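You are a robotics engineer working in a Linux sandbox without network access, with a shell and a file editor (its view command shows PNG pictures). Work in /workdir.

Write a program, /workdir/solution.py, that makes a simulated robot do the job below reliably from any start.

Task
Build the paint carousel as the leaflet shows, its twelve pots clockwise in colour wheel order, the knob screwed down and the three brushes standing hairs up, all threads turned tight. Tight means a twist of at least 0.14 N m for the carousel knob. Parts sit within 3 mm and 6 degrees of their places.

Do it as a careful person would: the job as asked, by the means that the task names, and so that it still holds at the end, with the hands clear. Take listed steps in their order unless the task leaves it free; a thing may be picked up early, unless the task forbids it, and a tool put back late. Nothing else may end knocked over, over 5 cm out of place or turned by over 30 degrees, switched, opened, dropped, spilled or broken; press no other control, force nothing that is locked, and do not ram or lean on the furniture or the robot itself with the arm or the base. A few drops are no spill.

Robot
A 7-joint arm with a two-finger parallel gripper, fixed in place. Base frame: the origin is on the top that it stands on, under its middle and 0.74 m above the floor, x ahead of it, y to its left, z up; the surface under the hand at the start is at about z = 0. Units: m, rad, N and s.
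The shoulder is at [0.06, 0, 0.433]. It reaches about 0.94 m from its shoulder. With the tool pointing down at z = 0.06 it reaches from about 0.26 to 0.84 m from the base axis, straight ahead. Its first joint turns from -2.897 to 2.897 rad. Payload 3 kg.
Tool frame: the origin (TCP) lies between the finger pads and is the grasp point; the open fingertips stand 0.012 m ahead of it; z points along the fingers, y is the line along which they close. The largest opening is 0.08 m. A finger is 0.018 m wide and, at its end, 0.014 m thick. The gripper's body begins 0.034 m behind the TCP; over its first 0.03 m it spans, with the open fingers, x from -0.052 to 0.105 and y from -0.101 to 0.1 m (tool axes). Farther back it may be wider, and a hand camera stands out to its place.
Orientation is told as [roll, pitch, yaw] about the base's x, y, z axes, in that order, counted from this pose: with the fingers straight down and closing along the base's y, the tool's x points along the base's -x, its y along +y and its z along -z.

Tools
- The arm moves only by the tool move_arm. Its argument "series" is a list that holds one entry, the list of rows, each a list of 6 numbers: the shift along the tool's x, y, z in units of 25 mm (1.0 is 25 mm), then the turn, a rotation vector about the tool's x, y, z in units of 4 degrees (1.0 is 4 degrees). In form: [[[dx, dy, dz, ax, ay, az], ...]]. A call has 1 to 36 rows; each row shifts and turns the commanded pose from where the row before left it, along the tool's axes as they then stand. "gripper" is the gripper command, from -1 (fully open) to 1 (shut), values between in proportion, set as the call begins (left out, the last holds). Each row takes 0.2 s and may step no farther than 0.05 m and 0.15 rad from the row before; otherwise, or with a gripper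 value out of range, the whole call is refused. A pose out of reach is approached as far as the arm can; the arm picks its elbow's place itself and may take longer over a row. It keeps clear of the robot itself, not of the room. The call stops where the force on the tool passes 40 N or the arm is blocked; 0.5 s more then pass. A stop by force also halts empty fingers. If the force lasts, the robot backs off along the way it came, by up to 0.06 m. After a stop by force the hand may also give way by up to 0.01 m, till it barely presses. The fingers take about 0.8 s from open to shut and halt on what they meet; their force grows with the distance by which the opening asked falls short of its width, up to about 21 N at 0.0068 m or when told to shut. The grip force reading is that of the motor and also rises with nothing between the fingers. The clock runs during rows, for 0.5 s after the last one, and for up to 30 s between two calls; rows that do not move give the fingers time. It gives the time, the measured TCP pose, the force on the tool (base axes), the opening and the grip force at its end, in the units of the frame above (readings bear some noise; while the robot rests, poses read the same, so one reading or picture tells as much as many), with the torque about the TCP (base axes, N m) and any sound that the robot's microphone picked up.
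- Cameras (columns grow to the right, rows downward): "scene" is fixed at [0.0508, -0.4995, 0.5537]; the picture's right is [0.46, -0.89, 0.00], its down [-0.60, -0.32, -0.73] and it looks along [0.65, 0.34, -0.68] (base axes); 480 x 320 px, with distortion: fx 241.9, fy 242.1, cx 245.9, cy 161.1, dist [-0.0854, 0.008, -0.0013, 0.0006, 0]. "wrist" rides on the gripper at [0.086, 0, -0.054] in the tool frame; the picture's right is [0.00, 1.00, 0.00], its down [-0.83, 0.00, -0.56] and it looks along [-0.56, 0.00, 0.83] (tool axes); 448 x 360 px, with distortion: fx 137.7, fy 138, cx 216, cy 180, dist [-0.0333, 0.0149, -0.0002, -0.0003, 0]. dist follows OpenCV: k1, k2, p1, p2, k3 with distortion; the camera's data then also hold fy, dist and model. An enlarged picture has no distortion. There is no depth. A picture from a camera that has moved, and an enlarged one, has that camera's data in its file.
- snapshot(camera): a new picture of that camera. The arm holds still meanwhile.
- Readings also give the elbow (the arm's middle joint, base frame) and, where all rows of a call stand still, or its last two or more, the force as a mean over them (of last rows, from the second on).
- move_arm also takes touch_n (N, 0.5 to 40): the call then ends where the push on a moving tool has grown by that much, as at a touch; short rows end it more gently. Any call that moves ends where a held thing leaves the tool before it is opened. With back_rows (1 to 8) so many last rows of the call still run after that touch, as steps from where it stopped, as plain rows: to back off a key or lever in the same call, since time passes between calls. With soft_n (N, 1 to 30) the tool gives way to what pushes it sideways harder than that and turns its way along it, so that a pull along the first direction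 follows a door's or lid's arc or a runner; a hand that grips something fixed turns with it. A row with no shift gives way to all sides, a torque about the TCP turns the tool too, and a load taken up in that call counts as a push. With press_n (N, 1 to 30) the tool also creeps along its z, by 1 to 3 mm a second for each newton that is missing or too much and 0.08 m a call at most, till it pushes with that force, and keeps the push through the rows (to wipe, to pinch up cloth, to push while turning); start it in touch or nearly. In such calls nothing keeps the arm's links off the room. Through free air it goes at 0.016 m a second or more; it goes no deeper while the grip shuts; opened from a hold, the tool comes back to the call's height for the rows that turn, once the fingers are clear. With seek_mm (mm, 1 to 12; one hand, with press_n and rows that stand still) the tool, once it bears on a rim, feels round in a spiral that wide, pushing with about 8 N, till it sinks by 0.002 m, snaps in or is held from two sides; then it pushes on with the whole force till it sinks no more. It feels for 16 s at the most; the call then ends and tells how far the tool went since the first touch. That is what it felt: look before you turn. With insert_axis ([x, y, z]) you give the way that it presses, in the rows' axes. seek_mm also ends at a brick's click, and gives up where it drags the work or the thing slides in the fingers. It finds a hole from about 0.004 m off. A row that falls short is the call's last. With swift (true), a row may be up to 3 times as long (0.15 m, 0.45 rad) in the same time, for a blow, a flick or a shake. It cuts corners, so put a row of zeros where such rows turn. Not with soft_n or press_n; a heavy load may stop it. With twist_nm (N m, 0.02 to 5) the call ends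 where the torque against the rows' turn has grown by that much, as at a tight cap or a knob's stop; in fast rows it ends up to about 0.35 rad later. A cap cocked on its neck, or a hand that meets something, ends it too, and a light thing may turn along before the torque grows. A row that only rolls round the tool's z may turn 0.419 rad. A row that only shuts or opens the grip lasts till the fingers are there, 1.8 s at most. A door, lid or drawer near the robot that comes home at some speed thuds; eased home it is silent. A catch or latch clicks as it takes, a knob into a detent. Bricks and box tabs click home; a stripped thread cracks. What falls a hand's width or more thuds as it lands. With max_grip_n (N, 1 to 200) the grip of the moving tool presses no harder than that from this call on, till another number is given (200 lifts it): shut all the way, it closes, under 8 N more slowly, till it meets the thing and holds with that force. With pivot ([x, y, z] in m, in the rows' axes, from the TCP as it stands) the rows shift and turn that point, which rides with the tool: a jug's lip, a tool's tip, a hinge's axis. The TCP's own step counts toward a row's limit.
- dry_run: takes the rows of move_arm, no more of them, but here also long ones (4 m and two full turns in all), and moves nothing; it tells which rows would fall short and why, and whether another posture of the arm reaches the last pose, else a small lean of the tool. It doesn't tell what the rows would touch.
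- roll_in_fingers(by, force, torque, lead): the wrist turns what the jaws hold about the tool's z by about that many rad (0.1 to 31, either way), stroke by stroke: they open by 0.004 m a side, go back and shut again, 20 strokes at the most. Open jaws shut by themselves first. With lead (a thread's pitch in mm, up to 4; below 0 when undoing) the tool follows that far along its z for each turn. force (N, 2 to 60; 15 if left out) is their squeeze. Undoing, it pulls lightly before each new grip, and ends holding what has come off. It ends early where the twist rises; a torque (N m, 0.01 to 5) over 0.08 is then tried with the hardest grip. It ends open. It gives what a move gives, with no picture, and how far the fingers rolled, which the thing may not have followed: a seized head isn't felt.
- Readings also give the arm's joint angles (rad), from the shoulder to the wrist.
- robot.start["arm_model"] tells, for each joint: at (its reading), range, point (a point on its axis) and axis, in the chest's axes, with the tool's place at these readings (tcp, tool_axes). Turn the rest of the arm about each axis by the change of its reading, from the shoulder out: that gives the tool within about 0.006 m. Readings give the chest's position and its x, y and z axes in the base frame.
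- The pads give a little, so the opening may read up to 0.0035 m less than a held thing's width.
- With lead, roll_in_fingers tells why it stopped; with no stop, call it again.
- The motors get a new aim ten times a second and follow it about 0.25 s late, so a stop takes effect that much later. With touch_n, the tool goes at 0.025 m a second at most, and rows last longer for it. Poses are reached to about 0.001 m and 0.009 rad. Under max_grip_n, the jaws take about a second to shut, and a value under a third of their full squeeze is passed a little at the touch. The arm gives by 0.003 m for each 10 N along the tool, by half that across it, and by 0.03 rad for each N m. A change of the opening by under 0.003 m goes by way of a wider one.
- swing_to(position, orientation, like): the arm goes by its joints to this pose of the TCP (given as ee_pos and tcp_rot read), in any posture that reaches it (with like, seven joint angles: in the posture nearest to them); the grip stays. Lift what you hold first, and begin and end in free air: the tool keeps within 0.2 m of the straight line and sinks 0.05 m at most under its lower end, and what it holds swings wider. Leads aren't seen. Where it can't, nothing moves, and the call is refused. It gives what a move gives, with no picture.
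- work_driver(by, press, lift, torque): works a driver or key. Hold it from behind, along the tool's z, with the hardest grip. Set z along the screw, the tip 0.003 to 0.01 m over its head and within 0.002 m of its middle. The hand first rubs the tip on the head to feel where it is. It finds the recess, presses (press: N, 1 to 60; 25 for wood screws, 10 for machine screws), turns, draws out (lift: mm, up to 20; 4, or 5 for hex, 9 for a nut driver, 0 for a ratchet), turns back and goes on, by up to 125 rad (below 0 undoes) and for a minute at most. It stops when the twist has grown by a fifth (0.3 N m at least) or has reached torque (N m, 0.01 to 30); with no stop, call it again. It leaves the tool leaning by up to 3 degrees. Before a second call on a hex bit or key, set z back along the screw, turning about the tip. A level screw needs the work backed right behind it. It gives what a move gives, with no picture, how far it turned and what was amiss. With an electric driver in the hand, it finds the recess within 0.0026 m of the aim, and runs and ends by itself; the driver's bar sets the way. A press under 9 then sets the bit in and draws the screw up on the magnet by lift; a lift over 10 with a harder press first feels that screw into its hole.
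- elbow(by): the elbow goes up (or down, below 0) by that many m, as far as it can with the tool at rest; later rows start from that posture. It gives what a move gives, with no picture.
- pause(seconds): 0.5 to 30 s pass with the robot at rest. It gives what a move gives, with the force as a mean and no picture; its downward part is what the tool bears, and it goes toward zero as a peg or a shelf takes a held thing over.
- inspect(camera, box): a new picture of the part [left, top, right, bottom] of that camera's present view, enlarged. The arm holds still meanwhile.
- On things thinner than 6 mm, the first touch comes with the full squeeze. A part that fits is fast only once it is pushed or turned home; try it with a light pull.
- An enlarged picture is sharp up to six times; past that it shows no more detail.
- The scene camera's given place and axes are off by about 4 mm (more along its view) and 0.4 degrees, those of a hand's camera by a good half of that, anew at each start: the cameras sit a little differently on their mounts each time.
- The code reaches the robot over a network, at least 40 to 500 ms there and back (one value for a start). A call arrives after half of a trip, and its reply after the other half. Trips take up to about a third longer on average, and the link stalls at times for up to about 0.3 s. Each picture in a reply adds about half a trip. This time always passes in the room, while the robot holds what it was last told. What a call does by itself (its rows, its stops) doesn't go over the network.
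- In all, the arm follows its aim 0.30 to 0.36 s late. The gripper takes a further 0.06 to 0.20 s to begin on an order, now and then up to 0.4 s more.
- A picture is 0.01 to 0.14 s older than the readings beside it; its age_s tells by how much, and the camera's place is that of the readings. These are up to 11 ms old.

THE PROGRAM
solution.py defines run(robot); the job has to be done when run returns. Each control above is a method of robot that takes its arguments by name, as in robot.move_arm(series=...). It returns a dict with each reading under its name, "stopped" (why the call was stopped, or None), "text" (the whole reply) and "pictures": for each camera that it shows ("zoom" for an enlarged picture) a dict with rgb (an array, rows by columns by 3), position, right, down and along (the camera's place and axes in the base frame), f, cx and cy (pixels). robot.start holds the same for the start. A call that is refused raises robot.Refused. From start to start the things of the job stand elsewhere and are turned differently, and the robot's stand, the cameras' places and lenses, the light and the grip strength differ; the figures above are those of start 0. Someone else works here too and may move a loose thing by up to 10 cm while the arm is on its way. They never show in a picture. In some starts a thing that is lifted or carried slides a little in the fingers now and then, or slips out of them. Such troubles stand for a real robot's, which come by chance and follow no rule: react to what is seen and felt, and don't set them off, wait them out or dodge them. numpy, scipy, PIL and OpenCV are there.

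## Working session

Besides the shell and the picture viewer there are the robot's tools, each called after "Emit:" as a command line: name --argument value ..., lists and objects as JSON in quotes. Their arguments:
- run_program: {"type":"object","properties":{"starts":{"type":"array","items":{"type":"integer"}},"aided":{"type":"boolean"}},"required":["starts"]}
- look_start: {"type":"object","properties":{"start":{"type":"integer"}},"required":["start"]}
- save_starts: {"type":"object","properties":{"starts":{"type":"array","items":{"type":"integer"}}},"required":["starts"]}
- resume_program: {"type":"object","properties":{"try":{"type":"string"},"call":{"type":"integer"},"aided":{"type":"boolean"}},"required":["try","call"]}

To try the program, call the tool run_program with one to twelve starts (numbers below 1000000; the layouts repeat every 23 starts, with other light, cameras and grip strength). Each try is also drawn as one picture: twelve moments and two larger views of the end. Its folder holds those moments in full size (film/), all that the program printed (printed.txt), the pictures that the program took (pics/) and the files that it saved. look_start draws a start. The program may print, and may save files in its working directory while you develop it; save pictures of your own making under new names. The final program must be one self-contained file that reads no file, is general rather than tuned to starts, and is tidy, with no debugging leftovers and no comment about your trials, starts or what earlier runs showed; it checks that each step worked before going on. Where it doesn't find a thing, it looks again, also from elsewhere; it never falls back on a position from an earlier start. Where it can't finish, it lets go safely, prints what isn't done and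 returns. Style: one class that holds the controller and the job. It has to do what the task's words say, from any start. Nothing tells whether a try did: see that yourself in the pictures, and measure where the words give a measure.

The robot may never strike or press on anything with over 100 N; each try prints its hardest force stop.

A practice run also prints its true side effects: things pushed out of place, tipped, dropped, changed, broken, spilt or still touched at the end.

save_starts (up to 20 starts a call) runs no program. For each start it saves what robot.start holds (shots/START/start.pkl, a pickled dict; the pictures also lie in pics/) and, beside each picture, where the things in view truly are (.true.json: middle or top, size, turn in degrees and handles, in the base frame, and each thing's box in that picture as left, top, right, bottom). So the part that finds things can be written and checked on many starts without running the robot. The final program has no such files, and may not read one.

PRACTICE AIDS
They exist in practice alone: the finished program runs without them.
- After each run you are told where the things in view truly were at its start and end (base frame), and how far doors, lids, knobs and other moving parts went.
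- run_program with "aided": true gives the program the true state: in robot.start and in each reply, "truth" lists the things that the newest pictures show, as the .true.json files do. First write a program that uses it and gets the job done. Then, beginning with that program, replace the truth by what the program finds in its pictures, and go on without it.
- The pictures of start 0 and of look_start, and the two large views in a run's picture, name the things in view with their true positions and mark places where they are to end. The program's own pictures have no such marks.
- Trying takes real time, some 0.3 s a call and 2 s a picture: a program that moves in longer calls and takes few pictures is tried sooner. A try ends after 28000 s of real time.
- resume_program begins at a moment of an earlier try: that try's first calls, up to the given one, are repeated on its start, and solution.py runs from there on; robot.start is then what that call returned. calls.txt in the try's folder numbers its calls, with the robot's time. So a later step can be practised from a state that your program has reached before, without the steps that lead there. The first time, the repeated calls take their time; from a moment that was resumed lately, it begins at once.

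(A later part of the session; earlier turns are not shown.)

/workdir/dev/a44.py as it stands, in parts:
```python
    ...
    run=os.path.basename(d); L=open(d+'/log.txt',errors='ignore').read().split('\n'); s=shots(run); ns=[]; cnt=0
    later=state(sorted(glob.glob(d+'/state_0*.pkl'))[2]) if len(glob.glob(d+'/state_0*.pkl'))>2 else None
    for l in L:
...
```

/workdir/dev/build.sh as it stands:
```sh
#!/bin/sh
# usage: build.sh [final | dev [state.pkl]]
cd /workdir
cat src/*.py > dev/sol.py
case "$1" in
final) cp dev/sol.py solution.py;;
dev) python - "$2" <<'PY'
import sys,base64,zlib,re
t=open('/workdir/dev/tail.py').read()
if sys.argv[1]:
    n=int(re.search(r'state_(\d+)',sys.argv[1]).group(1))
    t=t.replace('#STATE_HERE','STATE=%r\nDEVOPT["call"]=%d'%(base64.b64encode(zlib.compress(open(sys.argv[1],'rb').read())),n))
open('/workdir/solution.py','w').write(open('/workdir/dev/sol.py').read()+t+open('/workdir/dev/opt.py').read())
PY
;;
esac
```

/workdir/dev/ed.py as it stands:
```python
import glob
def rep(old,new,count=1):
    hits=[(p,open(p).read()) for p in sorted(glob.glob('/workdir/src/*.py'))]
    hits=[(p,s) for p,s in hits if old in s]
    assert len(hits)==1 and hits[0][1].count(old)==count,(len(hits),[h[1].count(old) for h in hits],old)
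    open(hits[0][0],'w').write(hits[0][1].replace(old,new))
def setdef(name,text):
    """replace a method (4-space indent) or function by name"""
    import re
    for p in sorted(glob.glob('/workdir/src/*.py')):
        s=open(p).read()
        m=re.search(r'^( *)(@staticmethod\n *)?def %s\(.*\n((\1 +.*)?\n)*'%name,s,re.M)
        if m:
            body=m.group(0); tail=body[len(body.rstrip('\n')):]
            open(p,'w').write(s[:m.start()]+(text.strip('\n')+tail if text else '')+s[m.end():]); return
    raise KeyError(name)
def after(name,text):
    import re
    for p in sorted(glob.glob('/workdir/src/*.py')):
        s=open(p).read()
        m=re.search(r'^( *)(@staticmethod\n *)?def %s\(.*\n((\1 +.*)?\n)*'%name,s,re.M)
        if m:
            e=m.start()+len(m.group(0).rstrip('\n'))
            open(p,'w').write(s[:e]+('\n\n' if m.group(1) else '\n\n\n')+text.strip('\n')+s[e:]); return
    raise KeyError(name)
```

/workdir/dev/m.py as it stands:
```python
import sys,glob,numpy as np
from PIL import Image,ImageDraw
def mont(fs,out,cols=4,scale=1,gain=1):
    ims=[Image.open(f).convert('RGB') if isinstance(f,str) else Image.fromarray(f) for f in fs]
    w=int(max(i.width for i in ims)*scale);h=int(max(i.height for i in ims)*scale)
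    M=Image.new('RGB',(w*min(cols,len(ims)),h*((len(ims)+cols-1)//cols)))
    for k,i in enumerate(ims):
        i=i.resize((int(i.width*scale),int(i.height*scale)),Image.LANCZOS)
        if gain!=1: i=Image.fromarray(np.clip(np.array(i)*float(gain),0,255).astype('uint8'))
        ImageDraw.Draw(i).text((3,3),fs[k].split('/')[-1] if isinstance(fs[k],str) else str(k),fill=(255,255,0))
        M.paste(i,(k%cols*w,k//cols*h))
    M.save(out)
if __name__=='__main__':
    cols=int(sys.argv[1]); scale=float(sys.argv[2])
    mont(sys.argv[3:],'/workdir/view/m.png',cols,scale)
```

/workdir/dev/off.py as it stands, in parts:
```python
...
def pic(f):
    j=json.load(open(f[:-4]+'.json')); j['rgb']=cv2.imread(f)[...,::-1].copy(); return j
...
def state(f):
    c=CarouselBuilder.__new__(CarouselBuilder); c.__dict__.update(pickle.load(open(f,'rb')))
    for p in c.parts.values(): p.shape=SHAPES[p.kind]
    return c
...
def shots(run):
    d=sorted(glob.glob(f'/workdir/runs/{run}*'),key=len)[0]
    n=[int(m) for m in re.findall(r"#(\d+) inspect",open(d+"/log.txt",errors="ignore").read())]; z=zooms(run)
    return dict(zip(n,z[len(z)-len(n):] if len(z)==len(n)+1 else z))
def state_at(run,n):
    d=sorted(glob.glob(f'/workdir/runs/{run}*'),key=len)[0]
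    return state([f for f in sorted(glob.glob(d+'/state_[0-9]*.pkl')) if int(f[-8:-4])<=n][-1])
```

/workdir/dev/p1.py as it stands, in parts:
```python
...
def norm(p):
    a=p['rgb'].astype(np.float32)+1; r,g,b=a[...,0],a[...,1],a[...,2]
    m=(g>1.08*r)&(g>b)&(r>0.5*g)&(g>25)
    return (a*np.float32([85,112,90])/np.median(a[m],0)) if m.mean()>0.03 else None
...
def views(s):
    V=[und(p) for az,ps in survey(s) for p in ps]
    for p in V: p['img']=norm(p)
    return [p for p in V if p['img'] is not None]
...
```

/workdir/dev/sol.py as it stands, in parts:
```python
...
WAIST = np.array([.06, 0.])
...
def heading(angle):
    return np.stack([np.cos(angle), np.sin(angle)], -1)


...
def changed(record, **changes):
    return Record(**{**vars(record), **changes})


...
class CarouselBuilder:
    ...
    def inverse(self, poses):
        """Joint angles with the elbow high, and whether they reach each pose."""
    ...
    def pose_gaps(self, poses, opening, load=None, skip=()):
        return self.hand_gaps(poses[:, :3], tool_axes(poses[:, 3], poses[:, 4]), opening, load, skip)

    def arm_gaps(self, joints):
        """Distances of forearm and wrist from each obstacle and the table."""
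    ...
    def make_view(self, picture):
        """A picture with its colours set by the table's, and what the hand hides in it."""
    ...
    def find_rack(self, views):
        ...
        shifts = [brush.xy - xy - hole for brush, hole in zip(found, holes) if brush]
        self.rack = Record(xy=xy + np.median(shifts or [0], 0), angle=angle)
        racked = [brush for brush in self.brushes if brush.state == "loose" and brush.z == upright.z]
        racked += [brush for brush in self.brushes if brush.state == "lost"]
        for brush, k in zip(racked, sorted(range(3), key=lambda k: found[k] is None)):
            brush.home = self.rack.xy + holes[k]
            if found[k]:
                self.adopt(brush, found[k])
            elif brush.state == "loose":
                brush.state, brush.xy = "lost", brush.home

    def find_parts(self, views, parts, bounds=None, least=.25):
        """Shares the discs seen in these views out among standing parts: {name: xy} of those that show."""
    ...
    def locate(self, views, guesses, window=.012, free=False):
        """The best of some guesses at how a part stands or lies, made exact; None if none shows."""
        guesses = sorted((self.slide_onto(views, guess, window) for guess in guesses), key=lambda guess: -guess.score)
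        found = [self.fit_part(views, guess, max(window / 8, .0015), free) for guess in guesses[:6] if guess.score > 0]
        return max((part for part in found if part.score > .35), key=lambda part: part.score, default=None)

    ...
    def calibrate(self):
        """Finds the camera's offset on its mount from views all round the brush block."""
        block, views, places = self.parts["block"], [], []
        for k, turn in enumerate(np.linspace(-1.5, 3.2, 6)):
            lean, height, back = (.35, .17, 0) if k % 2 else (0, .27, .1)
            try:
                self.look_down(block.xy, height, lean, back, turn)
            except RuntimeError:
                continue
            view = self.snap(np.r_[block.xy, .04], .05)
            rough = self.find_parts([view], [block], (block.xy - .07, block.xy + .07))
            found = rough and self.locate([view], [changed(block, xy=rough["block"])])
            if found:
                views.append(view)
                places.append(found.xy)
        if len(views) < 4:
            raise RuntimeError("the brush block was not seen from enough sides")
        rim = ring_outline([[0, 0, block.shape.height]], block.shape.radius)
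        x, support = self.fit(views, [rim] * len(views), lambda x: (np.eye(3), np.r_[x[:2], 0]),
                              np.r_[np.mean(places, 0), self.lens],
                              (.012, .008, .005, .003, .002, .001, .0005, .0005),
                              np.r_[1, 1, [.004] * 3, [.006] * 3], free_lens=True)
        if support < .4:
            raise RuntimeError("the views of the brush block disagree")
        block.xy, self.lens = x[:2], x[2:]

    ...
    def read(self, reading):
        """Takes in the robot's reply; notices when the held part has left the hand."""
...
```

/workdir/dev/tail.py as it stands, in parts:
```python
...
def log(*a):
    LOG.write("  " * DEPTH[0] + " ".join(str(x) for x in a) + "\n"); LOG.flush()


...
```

```bash
cd /workdir/runs/039_start135; grep -an "step teal" log.txt | head; n=$(grep -an "step teal" log.txt | head -1 | cut -d: -f1); sed -n "$n,\$p" log.txt | grep -av "^ *fit \|inspect" | cut -c1-230 | head -120
```

```text
1276:  > step teal loose
1368:  > step teal lost
1406:  > step teal loose
1441:  > step teal lost
1477:  > step teal loose
1515:  > step teal lost
1551:  > step teal loose
1585:  > step teal lost
1621:  > step teal loose
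1655:  > step teal lost
  > step teal loose
    > mount teal
      > place_for teal
        > free_pocket teal
      < place_for [[0.2254 0.2933],0.0310,0.0400]  
      > take teal fn
        > plan_move teal [14] fn
        < plan_move plan([0.8057 0.2786 0.038  2.8576 0.25  ] cost 0.16 z 0.000 tilt 0.00 n1/1)  
        #389 move_arm t=581 rows=3 {gripper:-0.1500} [0.3223, 0.4219, 0.2192] F [0.01, -0.25, -0.17] T [-0.03, 0.02, 0.02] w 0.0456 0.1  
        > travel [0.8057 0.2786 0.093  2.8576 0.25  ]
          #390 move_arm t=587 rows=26 {} [0.806, 0.2793, 0.1886] F [0.2, 0.0, -0.2] T [-0.02, 0.02, 0.01] w 0.0456 0.1  
          #391 move_arm t=589 rows=5 {} [0.8048, 0.2793, 0.0945] F [-0.5, 0.7, -0.8] T [-0.04, 0.01, 0.01] w 0.0456 0.0  
        > follow_moves
          > find_parts [view] [teal,indigo,magenta,sleeve] [[ 0.5718 -0.0402],[1.1718 0.5598]] 0.6000
          < find_parts {teal:[0.8118 0.2758],indigo:[0.6718 0.1498],sleeve:[0.5918 0.0058]}  
          > look_down [0.6718 0.1498] 0.3000
            > travel [0.6145 0.1741 0.2198 2.7401 0.35  ]
              #393 move_arm t=592 rows=12 {} [0.6131, 0.1742, 0.2189] F [1.2, 0.2, -0.5] T [0.01, 0.03, -0.01] w 0.0456 0.0  
          > locate [view] [indigo,indigo] 0.0240
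          < locate indigo@[0.6455 0.1398] z0.0000 t0.00 f0.24 s0.45  TRUE@394 {'centre': [0.644, 0.139, 0.023], 'size': [0.034, 0.034, 0.046], 'yaw': 71.0, 'tilt': 0, 'foot_top_z': [0.0, 0.046]} 
        < follow_moves True  
        > plan_move teal [14] fn
        < plan_move plan([0.8057 0.2786 0.038  2.8576 0.25  ] cost 0.03 z 0.000 tilt 0.00 n1/1)  
        #395 move_arm t=594 rows=3 {gripper:-0.1500} [0.6131, 0.1746, 0.2187] F [0.09, 0.01, 0.08] T [-0.02, 0.01, 0.01] w 0.0456 0.1  
        > travel [0.8057 0.2786 0.093  2.8576 0.25  ]
          #396 move_arm t=597 rows=12 {} [0.807, 0.2781, 0.093] F [-0.4, -0.4, -0.3] T [-0.02, -0.01, 0.01] w 0.0456 0.0  
        > follow_moves
          > find_parts [view] [teal,indigo,magenta,sleeve] [[ 0.5741 -0.0415],[1.1741 0.5585]] 0.6000
          < find_parts {teal:[0.8141 0.2745],sleeve:[0.5961 0.0085]}  
        < follow_moves False  
        > measure_part teal
          > locate [view] [teal]
          < locate teal@[0.8087 0.2764] z0.0000 t0.00 f-0.34 s0.94  TRUE@398 {'centre': [0.808, 0.276, 0.023], 'size': [0.034, 0.034, 0.046], 'yaw': 175.0, 'tilt': 0, 'foot_top_z': [0.0, 0.046]} 
          > locate [view] [teal@[0.8087 0.2764] z0.0000 t0.00 f-0.34 s0.94]
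          < locate teal@[0.8087 0.2764] z0.0000 t0.00 f-0.82 s0.92  TRUE@398 {'centre': [0.808, 0.276, 0.023], 'size': [0.034, 0.034, 0.046], 'yaw': 175.0, 'tilt': 0, 'foot_top_z': [0.0, 0.046]} 
        #399 move_arm t=599 rows=2 {} [0.8091, 0.2762, 0.0934] F [-0.4, 0.1, 0.7] T [0.0, 0.0, 0.0] w 0.0456 0.0  
        #400 move_arm t=602 rows=7 {touch_n:4.0000} [0.8084, 0.2759, 0.0381] F [0.4, 0.3, 0.7] T [0.01, -0.01, 0.0] w 0.0456 0.1  
        #401 move_arm t=604 rows=3 {gripper:1.0000} [0.8084, 0.2758, 0.0382] F [0.12, 0.04, 0.23] T [-0.02, 0.02, -0.01] w 0.0337 21.6  
        > learn_hold True
        < learn_hold  hold([0.0013 0.0001 0.0382] 0.255) TRUE@402 {'centre': [0.808, 0.276, 0.023], 'size': [0.034, 0.034, 0.046], 'yaw': 175.0, 'tilt': 0, 'foot_top_z': [0.0, 0.046]} EST [0.8096 0.2756 0.023 ] 
        #403 move_arm t=605 rows=3 {} [0.8095, 0.2766, 0.0464] F [-0.6, -0.7, -1.2] T [-0.02, -0.05, 0.01] w 0.0337 22.8  
        #404 move_arm t=607 rows=4 {} [0.8089, 0.2771, 0.1072] F [1.0, 1.2, -0.4] T [0.03, 0.01, 0.04] w 0.0337 21.8  
      < take True  
      > bring fn
        > travel [0.2241 0.2934 0.1192 2.9484 0.255 ]
          #405 move_arm t=609 rows=5 {} [0.8092, 0.2782, 0.1873] F [-0.3, -0.2, 0.5] T [0.0, 0.03, 0.01] w 0.0002 17.0 STOP stopped in row 5: the held thing left the tool; the commande {'stopped in row 5': 'the held thing left the
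        ! travel RuntimeError('the teal slipped out of the fingers')
      ! bring RuntimeError('the teal slipped out of the fingers')
    ! mount RuntimeError('the teal slipped out of the fingers')
  ! step RuntimeError('the teal slipped out of the fingers')
  > recover
    > measure_post
      > look_down [0.2789 0.3774] 0.3000
        > travel [0.2216 0.3529 0.2198 3.5452 0.35  ]
          #406 move_arm t=616 rows=32 {} [0.2221, 0.3513, 0.2185] F [0.2, 0.4, -0.2] T [-0.03, 0.02, 0.02] w 0.0002 17.6  
          > swing [0.2216 0.3529 0.2198 3.5452 0.35  ] [ 1.0445 -0.0133 -0.      2.7876 -1.1961  0.2221 -1.3429]
            #407 swing_to t=618 rows=  [0.222, 0.3526, 0.2192] F [0.1, 0.2, 0.0] T [-0.01, 0.0, -0.01] w 0.0002 17.4  
            #408 pause t=619 rows= {seconds:0.5000} [0.222, 0.3526, 0.2192] F [-0.26, 0.14, 0.16] T [0.02, -0.03, 0.03] w 0.0002 17.4  
          < swing True  
      > follow_moves
        > find_parts [view] [5] [[-0.0201  0.0772],[0.5799 0.6772]] 0.6000
        < find_parts {blue:[0.3199 0.2112],violet:[0.4219 0.2512],knob:[0.2759 0.1252]}  
      < follow_moves False  
    < measure_post  [0.2787 0.3773] TRUE@410 {'centre': [0.278, 0.377, 0.074], 'size': [0.149, 0.149, 0.147], 'yaw': 8.0, 'tilt': 0, 'foot_top_z': [0.0, 0.147]} 
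    > read_wheel
      > look_down [0.2787 0.3773] 0.3000
        > travel [0.2214 0.3529 0.2198 3.5456 0.35  ]
          #411 move_arm t=620 rows=2 {} [0.221, 0.3531, 0.2203] F [0.0, 0.2, 0.0] T [0.01, -0.02, -0.01] w 0.0002 17.3  
          > swing [0.2214 0.3529 0.2198 3.5456 0.35  ] [ 1.0448 -0.0135 -0.      2.788  -1.1963  0.222  -1.3427]
            #412 swing_to t=622 rows=  [0.2211, 0.3532, 0.2203] F [-0.6, 0.3, -0.5] T [-0.01, -0.01, 0.02] w 0.0002 17.5  
            #413 pause t=623 rows= {seconds:0.5000} [0.2215, 0.3528, 0.2201] F [-0.02, 0.05, 0.0] T [0.01, 0.0, -0.01] w 0.0002 17.7  
          < swing True  
    < read_wheel  p0 [0.2844 0.4781] centre [0.2797 0.3782] 
  > step teal lost
    > find teal
      > look_down [0.8092 0.2782] 0.3300 0.3500 0.0000 None
        > travel [0.7495 0.2958 0.2498 2.8555 0.35  ]
          #415 move_arm t=630 rows=28 {} [0.7496, 0.2943, 0.2498] F [-0.2, 0.0, 0.0] T [0.0, -0.01, -0.02] w 0.0002 17.9  
      > blobs [view,view] teal 0.0171 [[-0.356 -0.12 ],[0.908 0.72 ]]
      < blobs [rec]  
      > examine teal [0.8138 0.3438]
        > look_down [0.8138 0.3438] 0.1897 0.3500 0
          > travel [0.753  0.357  0.1095 2.9279 0.35  ]
            #418 move_arm t=632 rows=8 {} [0.7532, 0.3597, 0.1113] F [0.6, -0.5, 0.1] T [0.01, 0.04, 0.01] w 0.0002 17.6  
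            #419 move_arm t=633 rows=2 {} [0.7526, 0.3574, 0.1092] F [0.9, 0.6, -0.5] T [0.0, -0.02, -0.01] w 0.0002 16.9  
        > blobs [view] teal 0.0171 [[0.7612 0.2912],[0.8664 0.3964]] 0.0010
        < blobs [rec]  
        > look_down [0.8133 0.3417] 0.1897 0 0.1100
          > travel [0.7988 0.3225 0.1757 0.9258 0.    ]
            #421 move_arm t=638 rows=20 {} [0.7984, 0.3205, 0.1752] F [0.5, 0.2, 0.1] T [0.0, 0.02, -0.03] w 0.0002 17.3  
            #422 move_arm t=639 rows=2 {} [0.798, 0.323, 0.1756] F [-1.3, -0.5, -0.4] T [0.0, 0.0, -0.01] w 0.0002 17.2  
        > locate [view,view] [25] 0.0120 True
        < locate teal@[0.8133 0.3414] z0.0000 t1.57 f1.52 s0.67  TRUE@423 {'centre': [0.813, 0.341, 0.017], 'size': [0.034, 0.034, 0.046], 'yaw': 177.0, 'tilt': 89, 'foot_top_z': [-0.001, 0.036]} 
        > look_down [0.8133 0.3414] 0.1700 0 0.1100 -2.0482
          > travel [ 0.771   0.3482  0.116  -1.3245  0.    ]
            #424 move_arm t=646 rows=22 {} [0.7727, 0.3487, 0.1171] F [-0.4, -0.4, 0.2] T [0.0, -0.04, -0.01] w 0.0002 17.1  
            #425 move_arm t=647 rows=2 {} [0.7701, 0.3488, 0.1156] F [-0.1, 0.7, 1.0] T [-0.01, 0.03, 0.02] w 0.0002 17.4  
        > is_overturned view teal
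        < is_overturned False  
      < examine True  
  > step teal loose
    > mount teal
      > place_for teal
        > free_pocket teal
      < place_for [[0.2257 0.294 ],0.0310,0.0400]  
      > move_aside teal
        > take teal fn
          > plan_move teal [14] fn
          > plan_tight teal fn
        < take False  
      ! move_aside RuntimeError('the hand cannot get at the teal')
    ! mount RuntimeError('the hand cannot get at the teal')
  ! step RuntimeError('the hand cannot get at the teal')
  > recover
    > measure_post
      > look_down [0.2787 0.3773] 0.3000
        > travel [ 0.3261  0.337   0.2198 -0.7044  0.35  ]
          #427 move_arm t=649 rows=3 {} [0.7713, 0.3492, 0.1649] F [0.3, 0.8, -0.2] T [0.01, -0.01, 0.0] w 0.0002 17.8  
          #428 move_arm t=654 rows=22 {} [0.3246, 0.3332, 0.2208] F [-0.3, -0.1, -0.8] T [-0.02, 0.02, 0.0] w 0.0002 17.1  
          #429 move_arm t=655 rows=2 {} [0.3267, 0.3377, 0.2196] F [0.1, -0.3, 0.2] T [0.02, 0.0, -0.01] w 0.0002 17.7  
```

```bash
cd /workdir/runs/039_start137; grep -av "^ *fit \|inspect\|move_arm" log.txt | cut -c1-200 | awk '/> calibrate/{p=1} p{print} /! calibrate|< calibrate/{p=0; c++} c>=2{exit}' | head -70; grep -a "< calibrate\|< find_parts {block" log.txt | cut -c1-200| head -30
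```

```text
      > calibrate
        > look_down [0.0552 0.357 ] 0.2700 0 0.1000 -1.5000
          > travel [0.0413 0.3558 0.216  0.0841 0.    ]
        > find_parts [view] [block] [[-0.0148  0.287 ],[0.1252 0.427 ]]
        < find_parts {block:[0.0592 0.353 ]}  
        > locate [view] [block]
        < locate block@[0.0595 0.3542] z0.0000 t0.00 f2.43 s0.45  
        > look_down [0.0552 0.357 ] 0.1700 0.3500 0 -0.5600
          > travel [0.0844 0.412  0.0898 1.0841 0.35  ]
        > find_parts [view] [block] [[-0.0148  0.287 ],[0.1252 0.427 ]]
        < find_parts {block:[0.0572 0.357 ]}  
        > locate [view] [block]
        > look_down [0.0552 0.357 ] 0.2700 0 0.1000 0.3800
          > travel [0.0621 0.3448 0.216  2.0841 0.    ]
        > find_parts [view] [block] [[-0.0148  0.287 ],[0.1252 0.427 ]]
        < find_parts {block:[0.0572 0.355 ]}  
        > locate [view] [block]
        < locate block@[0.0554 0.359 ] z0.0000 t0.00 f-2.18 s0.40  
        > look_down [0.0552 0.357 ] 0.1700 0.3500 0 1.3200
          > travel [-0.0041  0.3758  0.0898  2.8341  0.35  ]
        > find_parts [view] [block] [[-0.0148  0.287 ],[0.1252 0.427 ]]
        < find_parts {block:[0.0512 0.357 ]}  
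        > locate [view] [block]
        > look_down [0.0552 0.357 ] 0.2700 0 0.1000 2.2600
          > travel [0.066  0.3659 0.216  3.8341 0.    ]
            > swing [0.066  0.3659 0.216  3.8341 0.    ] [ 1.5544 -0.0554  0.      2.836  -0.0003  0.3611 -2.2796]
              #35 swing_to t=41 rows=  [0.0662, 0.3656, 0.2156] F [-0.2, 0.0, -0.7] T [0.02, -0.05, 0.05] w 0.0802 0.2  
              #36 pause t=42 rows= {seconds:0.5000} [0.0663, 0.3656, 0.2156] F [-0.1, -0.09, -0.04] T [0.01, 0.02, 0.01] w 0.0802 0.1  
            < swing True  
        > find_parts [view] [block] [[-0.0148  0.287 ],[0.1252 0.427 ]]
        < find_parts {block:[0.0532 0.355 ]}  
        > locate [view] [block]
        < locate block@[0.0516 0.3525] z0.0000 t0.00 f2.05 s0.45  
        > look_down [0.0552 0.357 ] 0.1700 0.3500 0 3.2000
          > travel [0.0322 0.2991 0.1298 4.3341 0.35  ]
        > find_parts [view] [block] [[-0.0148  0.287 ],[0.1252 0.427 ]]
        < find_parts {block:[0.0512 0.351 ]}  
        > locate [view] [block]
      ! calibrate RuntimeError('the brush block was not seen from enough sides')
      > calibrate
        > look_down [0.0571 0.3593] 0.2700 0 0.1000 -1.5000
          > travel [0.0432 0.3582 0.216  0.0787 0.    ]
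            > swing [0.0432 0.3582 0.216  0.0787 0.    ] [ 1.6173 -0.073   0.      2.8587 -0.0003  0.3559  1.5387]
              #76 swing_to t=96 rows=  [0.0432, 0.3581, 0.2156] F [-0.4, -0.1, -0.3] T [0.01, 0.01, -0.01] w 0.0802 0.1  
              #77 pause t=97 rows= {seconds:0.5000} [0.0432, 0.3582, 0.2157] F [-0.17, -0.1, -0.07] T [0.0, 0.01, -0.02] w 0.0802 0.0  
            < swing True  
        > find_parts [view] [block] [[-0.0129  0.2893],[0.1271 0.4293]]
        < find_parts {block:[0.0591 0.3533]}  
        > locate [view] [block]
        < locate block@[0.0593 0.3543] z0.0000 t0.00 f1.54 s0.44  
        > look_down [0.0571 0.3593] 0.1700 0.3500 0 -0.5600
          > travel [0.0866 0.4142 0.0898 1.0787 0.35  ]
        > find_parts [view] [block] [[-0.0129  0.2893],[0.1271 0.4293]]
        < find_parts {block:[0.0571 0.3533]}  
        > locate [view] [block]
        > look_down [0.0571 0.3593] 0.2700 0 0.1000 0.3800
          > travel [0.064  0.347  0.216  2.0787 0.    ]
        > find_parts [view] [block] [[-0.0129  0.2893],[0.1271 0.4293]]
        < find_parts {block:[0.0571 0.3553]}  
        > locate [view] [block]
        < locate block@[0.0536 0.3589] z0.0000 t0.00 f2.58 s0.35  
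        > look_down [0.0571 0.3593] 0.1700 0.3500 0 1.3200
          > travel [-0.0021  0.3784  0.0898  2.8287  0.35  ]
        > find_parts [view] [block] [[-0.0129  0.2893],[0.1271 0.4293]]
        < find_parts {block:[0.0511 0.3573]}  
        > locate [view] [block]
        > look_down [0.0571 0.3593] 0.2700 0 0.1000 2.2600
          > travel [0.068  0.3682 0.216  3.8287 0.    ]
        > find_parts [view] [block] [[-0.0129  0.2893],[0.1271 0.4293]]
        < find_parts {block:[0.0531 0.3533]}  
        < find_parts {block:[0.0592 0.353 ]}  
        < find_parts {block:[0.0572 0.357 ]}  
        < find_parts {block:[0.0572 0.355 ]}  
        < find_parts {block:[0.0512 0.357 ]}  
        < find_parts {block:[0.0532 0.355 ]}  
        < find_parts {block:[0.0512 0.351 ]}  
        < find_parts {block:[0.0591 0.3533]}  
        < find_parts {block:[0.0571 0.3533]}  
        < find_parts {block:[0.0571 0.3553]}  
        < find_parts {block:[0.0511 0.3573]}  
        < find_parts {block:[0.0531 0.3533]}  
        < find_parts {block:[0.0511 0.3513]}  
        < find_parts {block:[0.0602 0.3535]}  
        < find_parts {block:[0.0562 0.3575]}  
        < find_parts {block:[0.0562 0.3555]}  
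        < find_parts {block:[0.0502 0.3555]}  
        < find_parts {block:[0.0542 0.3535]}  
        < find_parts {block:[0.0522 0.3515]}  
        < find_parts {block:[0.0589 0.3532]}  
        < find_parts {block:[0.0569 0.3552]}  
        < find_parts {block:[0.0509 0.3552]}  
        < find_parts {block:[0.0549 0.3532]}  
        < find_parts {block:[0.0529 0.3512]}  
        < find_parts {block:[0.06   0.3541]}  
        < find_parts {block:[0.056  0.3581]}  
        < find_parts {block:[0.056  0.3561]}  
        < find_parts {block:[0.05   0.3561]}  
        < find_parts {block:[0.054  0.3541]}  
        < find_parts {block:[0.05   0.3521]}  
        < find_parts {block:[0.059  0.3532]}  
```

```bash
cd /workdir/runs/039_start137; grep -a "< calibrate\|fit calibrate" log.txt | cut -c1-200; ls f00[23]*fit_part.jpg | head -20; cd ..; for d in 03[689]_start*; do echo $d $(grep -a "fit calibrate" $d/log.txt | tail -1 | cut -c1-200) $(awk '/> calibrate/{p=1} p&&/< locate/{printf "%s ",substr($0,index($0," s0")+2,4)} /! calibrate|< calibrate/{exit}' $d/log.txt); done
```

```text
        fit calibrate [ 0.0549  0.3549 -0.0011 -0.0034  0.0053 -0.0029 -0.0088  0.001 ] support 0.75
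      < calibrate  [-0.0011 -0.0034  0.0053 -0.0029 -0.0088  0.001 ] 
f0025_fit_part.jpg
f0027_fit_part.jpg
f0029_fit_part.jpg
f0031_fit_part.jpg
f0033_fit_part.jpg
f0037_fit_part.jpg
f0039_fit_part.jpg
036_start115 fit calibrate [ 0.2143 -0.2088 0.0008 0.0024 0.0009 0.0017 0.0018 -0.0002] support 0.75 0.79 0.91 0.93 0.92 0.83 0.91
036_start116 fit calibrate [ 0.1422 0.3931 -0.0007 -0.0006 0.0012 -0.0042 -0.0057 -0.0001] support 0.72 0.40 0.66 0.54 0.57 0.54
036_start118 fit calibrate [ 0.0974 0.3336 -0.0005 -0.0006 -0.0052 0.0021 -0.0053 0.0008] support 0.84 0.44 0.36 0.49 0.35 0.35 0.41
036_start119 fit calibrate [ 0.3075 -0.2105 0.0003 -0.0003 -0.0034 0.0041 -0.0034 -0.0034] support 0.78 0.43 0.39 0.52 0.35 0.48 0.39
036_start121 fit calibrate [ 0.2659 0.2512 -0.0004 0.0019 -0.0005 -0.0012 0.0011 -0.0002] support 0.81 0.65 0.85 0.93 0.68 0.79 0.91
036_start122 fit calibrate [ 0.3958 0.0858 -0.0011 0.0028 -0.005 -0.0005 0.0028 0. ] support 0.75 0.41 0.36 0.36 0.40
036_start126 fit calibrate [ 0.0876 0.5379 0.0004 -0.0001 -0.0002 -0. -0.0001 -0.0009] support 0.72 0.89 0.92 0.97 0.96 0.74 0.94
036_start127 fit calibrate [ 0.2563 -0.1038 0.0002 0.0015 0.0016 0.0029 -0.0036 0.0036] support 0.88 0.90 0.65 0.93 0.54 0.86 0.58
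036_start129 fit calibrate [ 0.3027 -0.0369 -0.0009 0.0015 -0.0015 0.0012 0.0001 -0.0028] support 0.81 0.39 0.55 0.51 0.50 0.61 0.45
036_start131 fit calibrate [ 0.0661 0.5485 0.0009 -0.0007 -0.0022 0.0039 -0.0015 -0.0005] support 0.81 0.66 0.56 0.82 0.46 0.71 0.41
036_start132 fit calibrate [ 0.2448 0.187 0.0018 -0.0012 0.004 0.0052 0.0023 -0.0039] support 0.91 0.67 0.45 0.53 0.46
036_start134 fit calibrate [ 0.3566 0.1702 -0.0011 -0.0016 0. 0.0004 0.0044 -0.0003] support 0.94 0.86 0.98 0.88 0.96 0.71 0.86
038_start117 fit calibrate [ 0.1758 0.3107 -0.0007 -0.0018 -0. 0.0012 -0.0062 -0.0001] support 0.81 0.84 0.90 0.67 0.89 0.88 0.95
038_start118 fit calibrate [ 0.0972 0.3337 -0.0005 -0.0003 -0.0052 0.0008 -0.005 -0.001 ] support 0.81 0.46 0.40 0.53 0.36 0.43 0.39
038_start119 fit calibrate [ 0.3074 -0.2105 0.0002 -0.0006 -0.0032 0.0052 -0.0058 0.0026] support 0.84 0.45 0.45 0.60 0.57 0.39
038_start120 fit calibrate [ 0.4187 0.1343 -0.0001 -0.0003 0.0029 -0.0014 -0.0005 -0.0002] support 0.94 0.59 0.39 0.59 0.66 0.38
038_start121 fit calibrate [ 0.2659 0.2512 -0.0003 0.0014 -0.0006 0.0011 0.0012 0.0022] support 0.88 0.62 0.83 0.91 0.81 0.76 0.91
038_start123 fit calibrate [ 0.0576 0.3641 0.0005 -0.0013 0.0027 0.0029 0.0009 0.0005] support 0.81 0.51 0.41 0.39 0.51 0.36
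038_start124 fit calibrate [ 0.2861 0.181 -0.0021 -0.0002 -0.0048 -0.0048 -0.0038 0.005 ] support 0.88 0.40 0.41 0.48 0.41 0.53 0.38
038_start125 fit calibrate [ 0.2771 0.3299 0.0017 0.0009 -0.0003 0.0044 -0.0013 0.0013] support 0.75 0.70 0.93 0.73 0.94 0.73 0.97
038_start126 fit calibrate [ 0.0876 0.5379 0.0005 -0. -0.0002 -0.0007 -0.0007 -0.0001] support 0.59 0.83 0.91 0.94 0.86 0.74 0.85
038_start128 fit calibrate [ 0.3889 0.1311 0.0006 -0.0012 -0.0004 0.005 -0.0038 -0.0015] support 0.84 0.85 0.67 0.64 0.93 0.83
038_start130 fit calibrate [ 0.0962 0.2875 -0.002 -0.0019 0.0011 -0.0008 -0.0012 -0.0019] support 0.84 0.65 0.51 0.61 0.62 0.55 0.68
038_start131 fit calibrate [ 0.0661 0.5485 0.001 -0.0008 -0.0022 0.0046 -0.0009 0.0003] support 0.81 0.70 0.59 0.76 0.44 0.66 0.46
039_start120 fit calibrate [ 0.4188 0.1342 -0.0004 -0.0005 0.0029 -0.0005 -0.0021 0.0005] support 0.84 0.43 0.39 0.59 0.60 0.40
039_start121 fit calibrate [ 0.2659 0.2512 -0.0005 0.0014 -0.0007 0.0007 0.0006 0.0013] support 0.78 0.64 0.86 0.88 0.66 0.77 0.83
039_start124 fit calibrate [ 0.286 0.1812 -0.0022 -0.0002 -0.0047 -0.0049 -0.0029 0.0008] support 0.81 0.40 0.51 0.37 0.48 0.39
039_start126 fit calibrate [ 0.0876 0.5379 0.0006 -0.0001 -0.0003 0.0005 0.0003 0.0003] support 0.62 0.89 0.92 0.96 0.88 0.69 0.86
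039_start131 fit calibrate [ 0.0661 0.5485 0.0011 -0.0008 -0.0022 0.0043 -0.0006 0. ] support 0.81 0.68 0.55 0.89 0.48 0.75 0.44
039_start133 fit calibrate [ 0.2885 -0.0153 0.0028 -0.0013 0.001 0.002 -0.0009 -0.0014] support 0.69 0.76 0.58 0.74 0.55 0.73 0.42
039_start135 fit calibrate [ 0.1098 0.316 0.0001 -0.001 0.0041 -0.0059 -0.006 0.0006] support 0.75 0.40 0.48 0.44 0.38
039_start136 fit calibrate [ 0.3755 -0.0443 0.001 -0.0015 0.0042 0.0056 0.0003 0.0044] support 0.88 0.53 0.46 0.46 0.37
039_start137 fit calibrate [ 0.0549 0.3549 -0.0011 -0.0034 0.0053 -0.0029 -0.0088 0.001 ] support 0.75 0.45 0.40 0.45
039_start138 fit calibrate [ 0.2133 -0.2084 0.0012 -0.0026 -0.0022 -0.0002 0.0027 0.0038] support 0.88 0.77 0.69 0.93 0.71 0.88 0.76
039_start139 fit calibrate [ 0.141 0.3938 0.0008 -0.0008 -0.0054 -0.0001 0.0001 -0.0007] support 0.88 0.49 0.37 0.49 0.35 0.56
039_start145 fit calibrate [ 0.3955 0.0866 0.0002 -0. 0.0005 0.0032 0.0055 -0.0183] support 0.81 0.74 0.91 0.82 0.88 0.75 0.93
```

```bash
cd /workdir/runs; ls 039_start145 | grep -v "^f0\|state_" ; cat 039_start145/printed.txt | head -5; python - <<'E'
import glob,re,numpy as np,ast
for d in sorted(glob.glob('/workdir/runs/03[89]_start*')):
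    L=open(d+'/log.txt',errors='ignore').read()
    lens=re.findall(r'< calibrate\s+\[(.*?)\]',L)
    if not lens: continue
    lens=np.array(lens[-1].split(),float)
    fits=re.findall(r'fit read_wheel \[(.*?)\] support (\S+)',L)
    print(d[-12:],lens[5],fits[-1] if fits else None)
E
ls 039_start145/pics | tail -3
```

```text
calls.txt
film
film.png
log.txt
pics
printed.txt
solution.py
The carousel is built; the knob took 0.26 N m.
038_start117 -0.0001 ('0.4004 0.299  1.0781', '0.57')
038_start118 -0.001 ('0.3943 0.4679 0.3341', '0.71')
038_start119 0.0026 (' 0.476  -0.3395  4.2641', '0.57')
038_start120 -0.0002 ('0.2779 0.2708 1.1672', '0.77')
038_start121 0.0022 ('0.5221 0.1123 5.8701', '0.68')
038_start123 0.0005 ('0.3614 0.4123 6.1128', '0.50')
038_start124 0.005 ('0.278  0.3474 1.5582', '0.54')
038_start125 0.0013 ('0.381  0.489  0.3643', '0.58')
038_start126 -0.0001 (' 0.3055  0.4127 -0.3135', '0.49')
038_start128 -0.0015 ('0.2689 0.3069 1.3007', '0.54')
038_start130 -0.0019 ('0.2783 0.4562 5.7767', '0.61')
038_start131 0.0003 ('0.328  0.4757 0.3264', '0.67')
039_start120 0.0005 ('0.277  0.2717 1.1522', '0.74')
039_start121 0.0013 ('0.5777 0.1567 5.2716', '0.54')
039_start124 0.0008 ('0.2776 0.3479 1.4636', '0.62')
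039_start126 0.0003 ('0.3057 0.4137 5.9859', '0.54')
039_start131 0.0 ('0.3276 0.4742 0.3243', '0.57')
039_start133 -0.0014 ('0.4494 0.0595 5.1989', '0.61')
039_start135 0.0006 ('0.2797 0.3775 1.5245', '0.53')
039_start136 0.0044 ('0.6001 0.0911 5.7854', '0.58')
039_start137 0.001 ('0.3909 0.2946 0.3675', '0.57')
039_start138 0.0038 ('0.5814 0.0441 5.8859', '0.61')
039_start139 -0.0007 ('0.3393 0.4928 5.8386', '0.62')
039_start145 -0.0183 ('0.5434 0.1214 4.8339', '0.50')
878_zoom.png
880_zoom.json
880_zoom.png
```

```bash
cd /workdir/dev; python - <<'E'
from ed import *
rep("""            rough = self.find_parts([view], [block], (block.xy - .07, block.xy + .07))
            found = rough and self.locate([view], [changed(block, xy=rough["block"])])
            if found:
                views.append(view)
                places.append(found.xy)
""","""            found = self.find_parts([view], [block], (block.xy - .07, block.xy + .07))
            if found:
                views.append(view)
                places.append(found["block"])
""")
rep("np.r_[1, 1, [.004] * 3, [.006] * 3], free_lens=True)","np.r_[1, 1, [.004] * 3, .006, .006, 1e-5], free_lens=True)")
rep("""            elif brush.state == "loose":
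                brush.state, brush.xy = "lost", brush.home""","""            elif brush.state == "loose" or brush.xy is None:
                brush.state, brush.xy = "lost", brush.home""")
E
sh build.sh
cat > a45.py <<'E'
from off import *
import re,os,sys
rng=np.random.default_rng(0)
for d in sorted(glob.glob('/workdir/runs/039_start*'))+sorted(glob.glob('/workdir/runs/038_start*')):
    run=os.path.basename(d); L=open(d+'/log.txt',errors='ignore').read(); s=shots(run)
    k=L.index('< calibrate') if '137' not in run else L.index('! calibrate'); seg=L[L.rindex('> calibrate',0,k):k]
    ns=[int(n) for n in re.findall(r'#(\d+) inspect',seg)]
    xy0=np.array(re.search(r'look_down \[(.*?)\]',seg).group(1).split(),float)
    f=[f for f in sorted(glob.glob(d+'/state_0*.pkl')) if state(f).foot.state=='mounted'][0]
    out=[]
    for trial in range(4):
        c=state(f); ref=c.lens.copy(); c.lens=np.zeros(6); c.opening=.08; c.parts['block'].xy=xy0
        extra=np.r_[rng.normal(0,.002,2),(0,.004,-.004,.007*np.sign(ref[2]))[trial],rng.normal(0,.003,2),0]*(trial>0)
        it=iter(ns)
        def snap(*a):
            v=c.make_view(pic(s[next(it)]))
            v.position=v.position-extra[:3]@v.axes; v.axes=Rotation.from_rotvec(-extra[3:]).as_matrix()@v.axes
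            return v
        cnt=[0]
        def look(*a):
            cnt[0]+=1
            if cnt[0]>len(ns): raise RuntimeError
        c.look_down=look; c.snap=snap
        try:
            c.calibrate(); e=c.lens-extra-ref; out.append('%4.1f %4.1f %4.1f|%4.1f %4.1f'%tuple(e[:5]*1000))
        except RuntimeError as e: out.append('FAIL '+str(e)[:18])
    print(run[-3:],len(ns),'z%.1f'%(ref[2]*1000),' || '.join(out))
E
python a45.py
```

```text
120 6 z2.9  0.1 -0.1 -0.1| 0.3  0.6 ||  0.1 -0.0 -0.1| 0.3  0.6 ||  0.1 -0.1 -0.1| 0.5  0.5 ||  0.2 -0.1 -0.1| 0.3  0.6
121 6 z-0.7 -0.0  0.0  0.0|-0.2  0.2 || -0.0  0.0 -0.0|-0.2  0.2 || -0.0  0.0  0.0|-0.1  0.2 || -0.0  0.0  0.0|-0.2  0.2
124 6 z-4.7 -0.0 -0.1 -0.0| 0.3 -0.1 || -0.1 -0.1 -0.0| 0.4 -0.2 || -0.0 -0.1 -0.0| 0.3 -0.2 ||  0.0 -0.0 -0.0| 0.1 -0.2
126 6 z-0.3 -0.1  0.1 -0.0|-0.3 -0.3 || -0.0 -0.1 -0.0| 0.4  0.0 || -0.0  0.0 -0.0| 0.1 -0.1 || -0.0 -0.0  0.0| 0.0 -0.1
131 6 z-2.2 -0.0  0.0 -0.0|-0.0  0.0 || -0.0 -0.0  0.0| 0.1  0.0 || -0.0 -0.1  0.0| 0.1  0.0 ||  0.0 -0.0  0.0| 0.0 -0.0
133 6 z1.0 -0.0 -0.0  0.0| 0.2 -0.4 || -0.0 -0.0  0.0| 0.1 -0.5 || -0.0 -0.1  0.0| 0.2 -0.6 || -0.1 -0.1  0.0| 0.3 -0.6
135 6 z4.1  0.4 -0.6 -0.4| 2.7  1.9 ||  0.5 -0.6 -0.3| 2.7  2.0 ||  0.5 -0.6 -0.3| 2.6  2.1 ||  0.4 -0.6 -0.4| 2.7  2.0
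136 6 z4.2  0.1  0.4  0.0|-1.4  1.6 ||  0.1  0.4  0.0|-1.3  1.6 ||  0.1  0.4  0.0|-1.3  1.4 ||  0.1  0.4 -0.0|-1.3  1.5
137 6 z5.3  0.8 -0.1 -0.1| 0.3  2.7 ||  0.7 -0.1 -0.1| 0.3  2.3 ||  0.7 -0.1 -0.1| 0.2  2.5 ||  0.7 -0.1 -0.1| 0.3  2.6
138 6 z-2.2  0.0 -0.0  0.1| 0.2  0.7 || -0.0 -0.0  0.0| 0.2  0.4 || -0.1  0.0  0.1| 0.1  0.4 || -0.0 -0.0  0.0| 0.3  0.8
139 6 z-5.4  0.0  0.1  0.0|-0.4  0.1 ||  0.0  0.1  0.0|-0.3  0.1 ||  0.1  0.0  0.0|-0.3  0.1 ||  0.0  0.0  0.0|-0.3 -0.1
145 6 z0.5  0.3  0.0 -0.0|-0.1 -2.7 ||  0.3  0.1 -0.1|-0.3 -2.6 ||  0.3  0.0 -0.0|-0.1 -2.4 ||  0.3 -0.0 -0.1| 0.0 -2.4
117 6 z-0.0  0.0  0.0 -0.0|-0.0  0.0 || -0.0  0.0 -0.0|-0.2  0.0 ||  0.0  0.0  0.0|-0.1 -0.0 || -0.0  0.0 -0.0|-0.2 -0.0
118 6 z-5.2  0.1 -0.1  0.1| 0.3 -0.0 ||  0.1 -0.1  0.1| 0.4 -0.0 ||  0.1 -0.0  0.0| 0.2 -0.1 ||  0.1 -0.1  0.1| 0.3  0.1
119 6 z-3.2  0.0  0.1 -0.1|-0.4  0.7 ||  0.0  0.1 -0.1|-0.3  0.7 || -0.0  0.1 -0.1|-0.4  0.6 || -0.0  0.1 -0.1|-0.2  0.7
120 6 z2.9  0.1  0.1 -0.0|-0.5  0.4 ||  0.1  0.1  0.0|-0.4  0.4 ||  0.1  0.1 -0.0|-0.6  0.6 ||  0.1  0.1 -0.0|-0.5  0.4
121 6 z-0.6 -0.0  0.0  0.0|-0.1  0.5 || -0.1 -0.0  0.0|-0.1  0.3 || -0.0  0.0  0.0|-0.0  0.5 ||  0.0 -0.0 -0.0|-0.1  0.5
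123 6 z2.7 -0.2  0.2  0.3|-1.0 -1.0 || -0.3  0.1  0.3|-0.8 -0.9 || -0.3  0.1  0.3|-0.7 -1.0 || -0.2  0.1  0.3|-0.7 -0.8
124 6 z-4.8  0.0 -0.0 -0.0|-0.0  1.2 || -0.0 -0.0 -0.0| 0.1  1.0 ||  0.0  0.0 -0.0|-0.1  1.1 || -0.1 -0.0 -0.0| 0.1  1.3
125 6 z-0.3 -0.0 -0.1  0.0| 0.3  0.0 || -0.0 -0.0 -0.0| 0.3  0.0 || -0.1 -0.1 -0.0| 0.4 -0.0 || -0.1 -0.0 -0.0| 0.3 -0.1
126 6 z-0.2 -0.0 -0.1  0.0| 0.3 -0.2 ||  0.0  0.0 -0.0|-0.1 -0.1 || -0.0 -0.0  0.1| 0.0  0.0 ||  0.0  0.0 -0.0|-0.2  0.1
128 6 z-0.4  0.0 -0.0  0.0| 0.1 -0.2 ||  0.0 -0.0  0.0| 0.0 -0.0 ||  0.0 -0.0  0.0| 0.1 -0.2 ||  0.0  0.0  0.0| 0.1 -0.4
130 6 z1.1 -0.1 -0.0  0.0| 0.1 -0.6 || -0.1  0.0  0.1|-0.2 -0.7 || -0.1 -0.0  0.0|-0.1 -0.7 || -0.0 -0.0  0.0| 0.0 -0.6
131 6 z-2.2 -0.0  0.0  0.0|-0.1 -0.1 ||  0.0  0.0 -0.0|-0.1  0.0 ||  0.0 -0.0  0.0| 0.2 -0.0 || -0.0  0.1 -0.0|-0.2 -0.1
```

```bash
cd /workdir/dev; cat > a46.py <<'E'
from off import *
c=state_at('039_start135',426); p=c.parts['teal']; print(p.xy,p.tilt,p.facing,p.state,np.linalg.norm(p.xy-WAIST))
turns=np.arange(-1.75,3.5,.25)
for r in (.80,.826,.86,.9,.95):
    print('r',r,' '.join('%4.1f'%t for t in turns))
    for lean in (.85,.72,.45,.25,0,-.25,-.45,-.55,-.72):
        poses=np.c_[np.tile(WAIST+r*heading(.43),(len(turns),1)),.021+0*turns,.43+turns,lean+0*turns]
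        j,ok=c.inverse(poses); g=np.minimum(c.pose_gaps(poses,.05,skip=['teal']).min(1),c.arm_gaps(j).min(1))
        print('%5.2f '%lean,' '.join('   #' if o and x>.003 else '   g' if o else '   .' for o,x in zip(ok,g)))
E
python a46.py; ls ../runs/039_start135/state_04*
```

```text
[0.8133 0.3414] 1.5707963267948966 1.5189538977757484 loose 0.8270195883707195
r 0.8 -1.8 -1.5 -1.2 -1.0 -0.8 -0.5 -0.2  0.0  0.2  0.5  0.8  1.0  1.2  1.5  1.8  2.0  2.2  2.5  2.8  3.0  3.2
 0.85     .    .    .    .    .    .    .    .    .    .    .    .    .    .    .    .    g    #    #    g    #
 0.72     .    .    .    .    .    .    .    .    .    .    .    .    .    .    .    #    #    #    #    #    #
 0.45     .    .    .    .    .    .    .    .    .    .    .    .    .    .    .    g    #    #    #    #    #
 0.25     .    .    .    .    .    .    .    .    .    .    .    .    .    .    .    .    #    #    #    #    #
 0.00     .    .    .    .    .    .    .    .    .    .    .    .    .    .    .    .    .    .    .    .    .
-0.25     .    .    .    .    #    #    #    #    #    #    #    .    .    .    .    .    .    .    .    .    .
-0.45     .    .    .    #    #    #    #    #    #    #    #    #    .    .    .    .    .    .    .    .    .
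-0.55     .    .    .    #    #    #    #    #    #    #    #    #    .    .    .    .    .    .    .    .    .
-0.72     .    .    .    g    g    g    g    g    g    g    g    g    .    .    .    .    .    .    .    .    .
r 0.826 -1.8 -1.5 -1.2 -1.0 -0.8 -0.5 -0.2  0.0  0.2  0.5  0.8  1.0  1.2  1.5  1.8  2.0  2.2  2.5  2.8  3.0  3.2
 0.85     .    .    .    .    .    .    .    .    .    .    .    .    .    .    .    .    .    #    #    g    #
 0.72     .    .    .    .    .    .    .    .    .    .    .    .    .    .    .    .    .    #    #    #    #
 0.45     .    .    .    .    .    .    .    .    .    .    .    .    .    .    .    .    .    #    #    #    #
 0.25     .    .    .    .    .    .    .    .    .    .    .    .    .    .    .    .    .    .    .    .    .
 0.00     .    .    .    .    .    .    .    .    .    .    .    .    .    .    .    .    .    .    .    .    .
-0.25     .    .    .    .    .    .    .    .    .    .    .    .    .    .    .    .    .    .    .    .    .
-0.45     .    .    .    .    .    #    #    #    #    #    .    .    .    .    .    .    .    .    .    .    .
-0.55     .    .    .    .    #    #    #    #    #    #    #    .    .    .    .    .    .    .    .    .    .
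-0.72     .    .    .    .    g    g    g    g    g    g    g    .    .    .    .    .    .    .    .    .    .
r 0.86 -1.8 -1.5 -1.2 -1.0 -0.8 -0.5 -0.2  0.0  0.2  0.5  0.8  1.0  1.2  1.5  1.8  2.0  2.2  2.5  2.8  3.0  3.2
 0.85     .    .    .    .    .    .    .    .    .    .    .    .    .    .    .    .    .    .    .    .    .
 0.72     .    .    .    .    .    .    .    .    .    .    .    .    .    .    .    .    .    .    .    .    .
 0.45     .    .    .    .    .    .    .    .    .    .    .    .    .    .    .    .    .    .    .    .    .
 0.25     .    .    .    .    .    .    .    .    .    .    .    .    .    .    .    .    .    .    .    .    .
 0.00     .    .    .    .    .    .    .    .    .    .    .    .    .    .    .    .    .    .    .    .    .
-0.25     .    .    .    .    .    .    .    .    .    .    .    .    .    .    .    .    .    .    .    .    .
-0.45     .    .    .    .    .    .    .    .    .    .    .    .    .    .    .    .    .    .    .    .    .
-0.55     .    .    .    .    .    .    .    .    .    .    .    .    .    .    .    .    .    .    .    .    .
-0.72     .    .    .    .    .    .    .    .    .    .    .    .    .    .    .    .    .    .    .    .    .
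r 0.9 -1.8 -1.5 -1.2 -1.0 -0.8 -0.5 -0.2  0.0  0.2  0.5  0.8  1.0  1.2  1.5  1.8  2.0  2.2  2.5  2.8  3.0  3.2
 0.85     .    .    .    .    .    .    .    .    .    .    .    .    .    .    .    .    .    .    .    .    .
 0.72     .    .    .    .    .    .    .    .    .    .    .    .    .    .    .    .    .    .    .    .    .
 0.45     .    .    .    .    .    .    .    .    .    .    .    .    .    .    .    .    .    .    .    .    .
 0.25     .    .    .    .    .    .    .    .    .    .    .    .    .    .    .    .    .    .    .    .    .
 0.00     .    .    .    .    .    .    .    .    .    .    .    .    .    .    .    .    .    .    .    .    .
-0.25     .    .    .    .    .    .    .    .    .    .    .    .    .    .    .    .    .    .    .    .    .
-0.45     .    .    .    .    .    .    .    .    .    .    .    .    .    .    .    .    .    .    .    .    .
-0.55     .    .    .    .    .    .    .    .    .    .    .    .    .    .    .    .    .    .    .    .    .
-0.72     .    .    .    .    .    .    .    .    .    .    .    .    .    .    .    .    .    .    .    .    .
r 0.95 -1.8 -1.5 -1.2 -1.0 -0.8 -0.5 -0.2  0.0  0.2  0.5  0.8  1.0  1.2  1.5  1.8  2.0  2.2  2.5  2.8  3.0  3.2
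 0.85     .    .    .    .    .    .    .    .    .    .    .    .    .    .    .    .    .    .    .    .    .
 0.72     .    .    .    .    .    .    .    .    .    .    .    .    .    .    .    .    .    .    .    .    .
 0.45     .    .    .    .    .    .    .    .    .    .    .    .    .    .    .    .    .    .    .    .    .
 0.25     .    .    .    .    .    .    .    .    .    .    .    .    .    .    .    .    .    .    .    .    .
 0.00     .    .    .    .    .    .    .    .    .    .    .    .    .    .    .    .    .    .    .    .    .
-0.25     .    .    .    .    .    .    .    .    .    .    .    .    .    .    .    .    .    .    .    .    .
-0.45     .    .    .    .    .    .    .    .    .    .    .    .    .    .    .    .    .    .    .    .    .
-0.55     .    .    .    .    .    .    .    .    .    .    .    .    .    .    .    .    .    .    .    .    .
-0.72     .    .    .    .    .    .    .    .    .    .    .    .    .    .    .    .    .    .    .    .    .
../runs/039_start135/state_0414.pkl
../runs/039_start135/state_0426.pkl
../runs/039_start135/state_0433.pkl
../runs/039_start135/state_0443.pkl
../runs/039_start135/state_0451.pkl
../runs/039_start135/state_0461.pkl
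../runs/039_start135/state_0467.pkl
../runs/039_start135/state_0477.pkl
../runs/039_start135/state_0483.pkl
../runs/039_start135/state_0494.pkl
```

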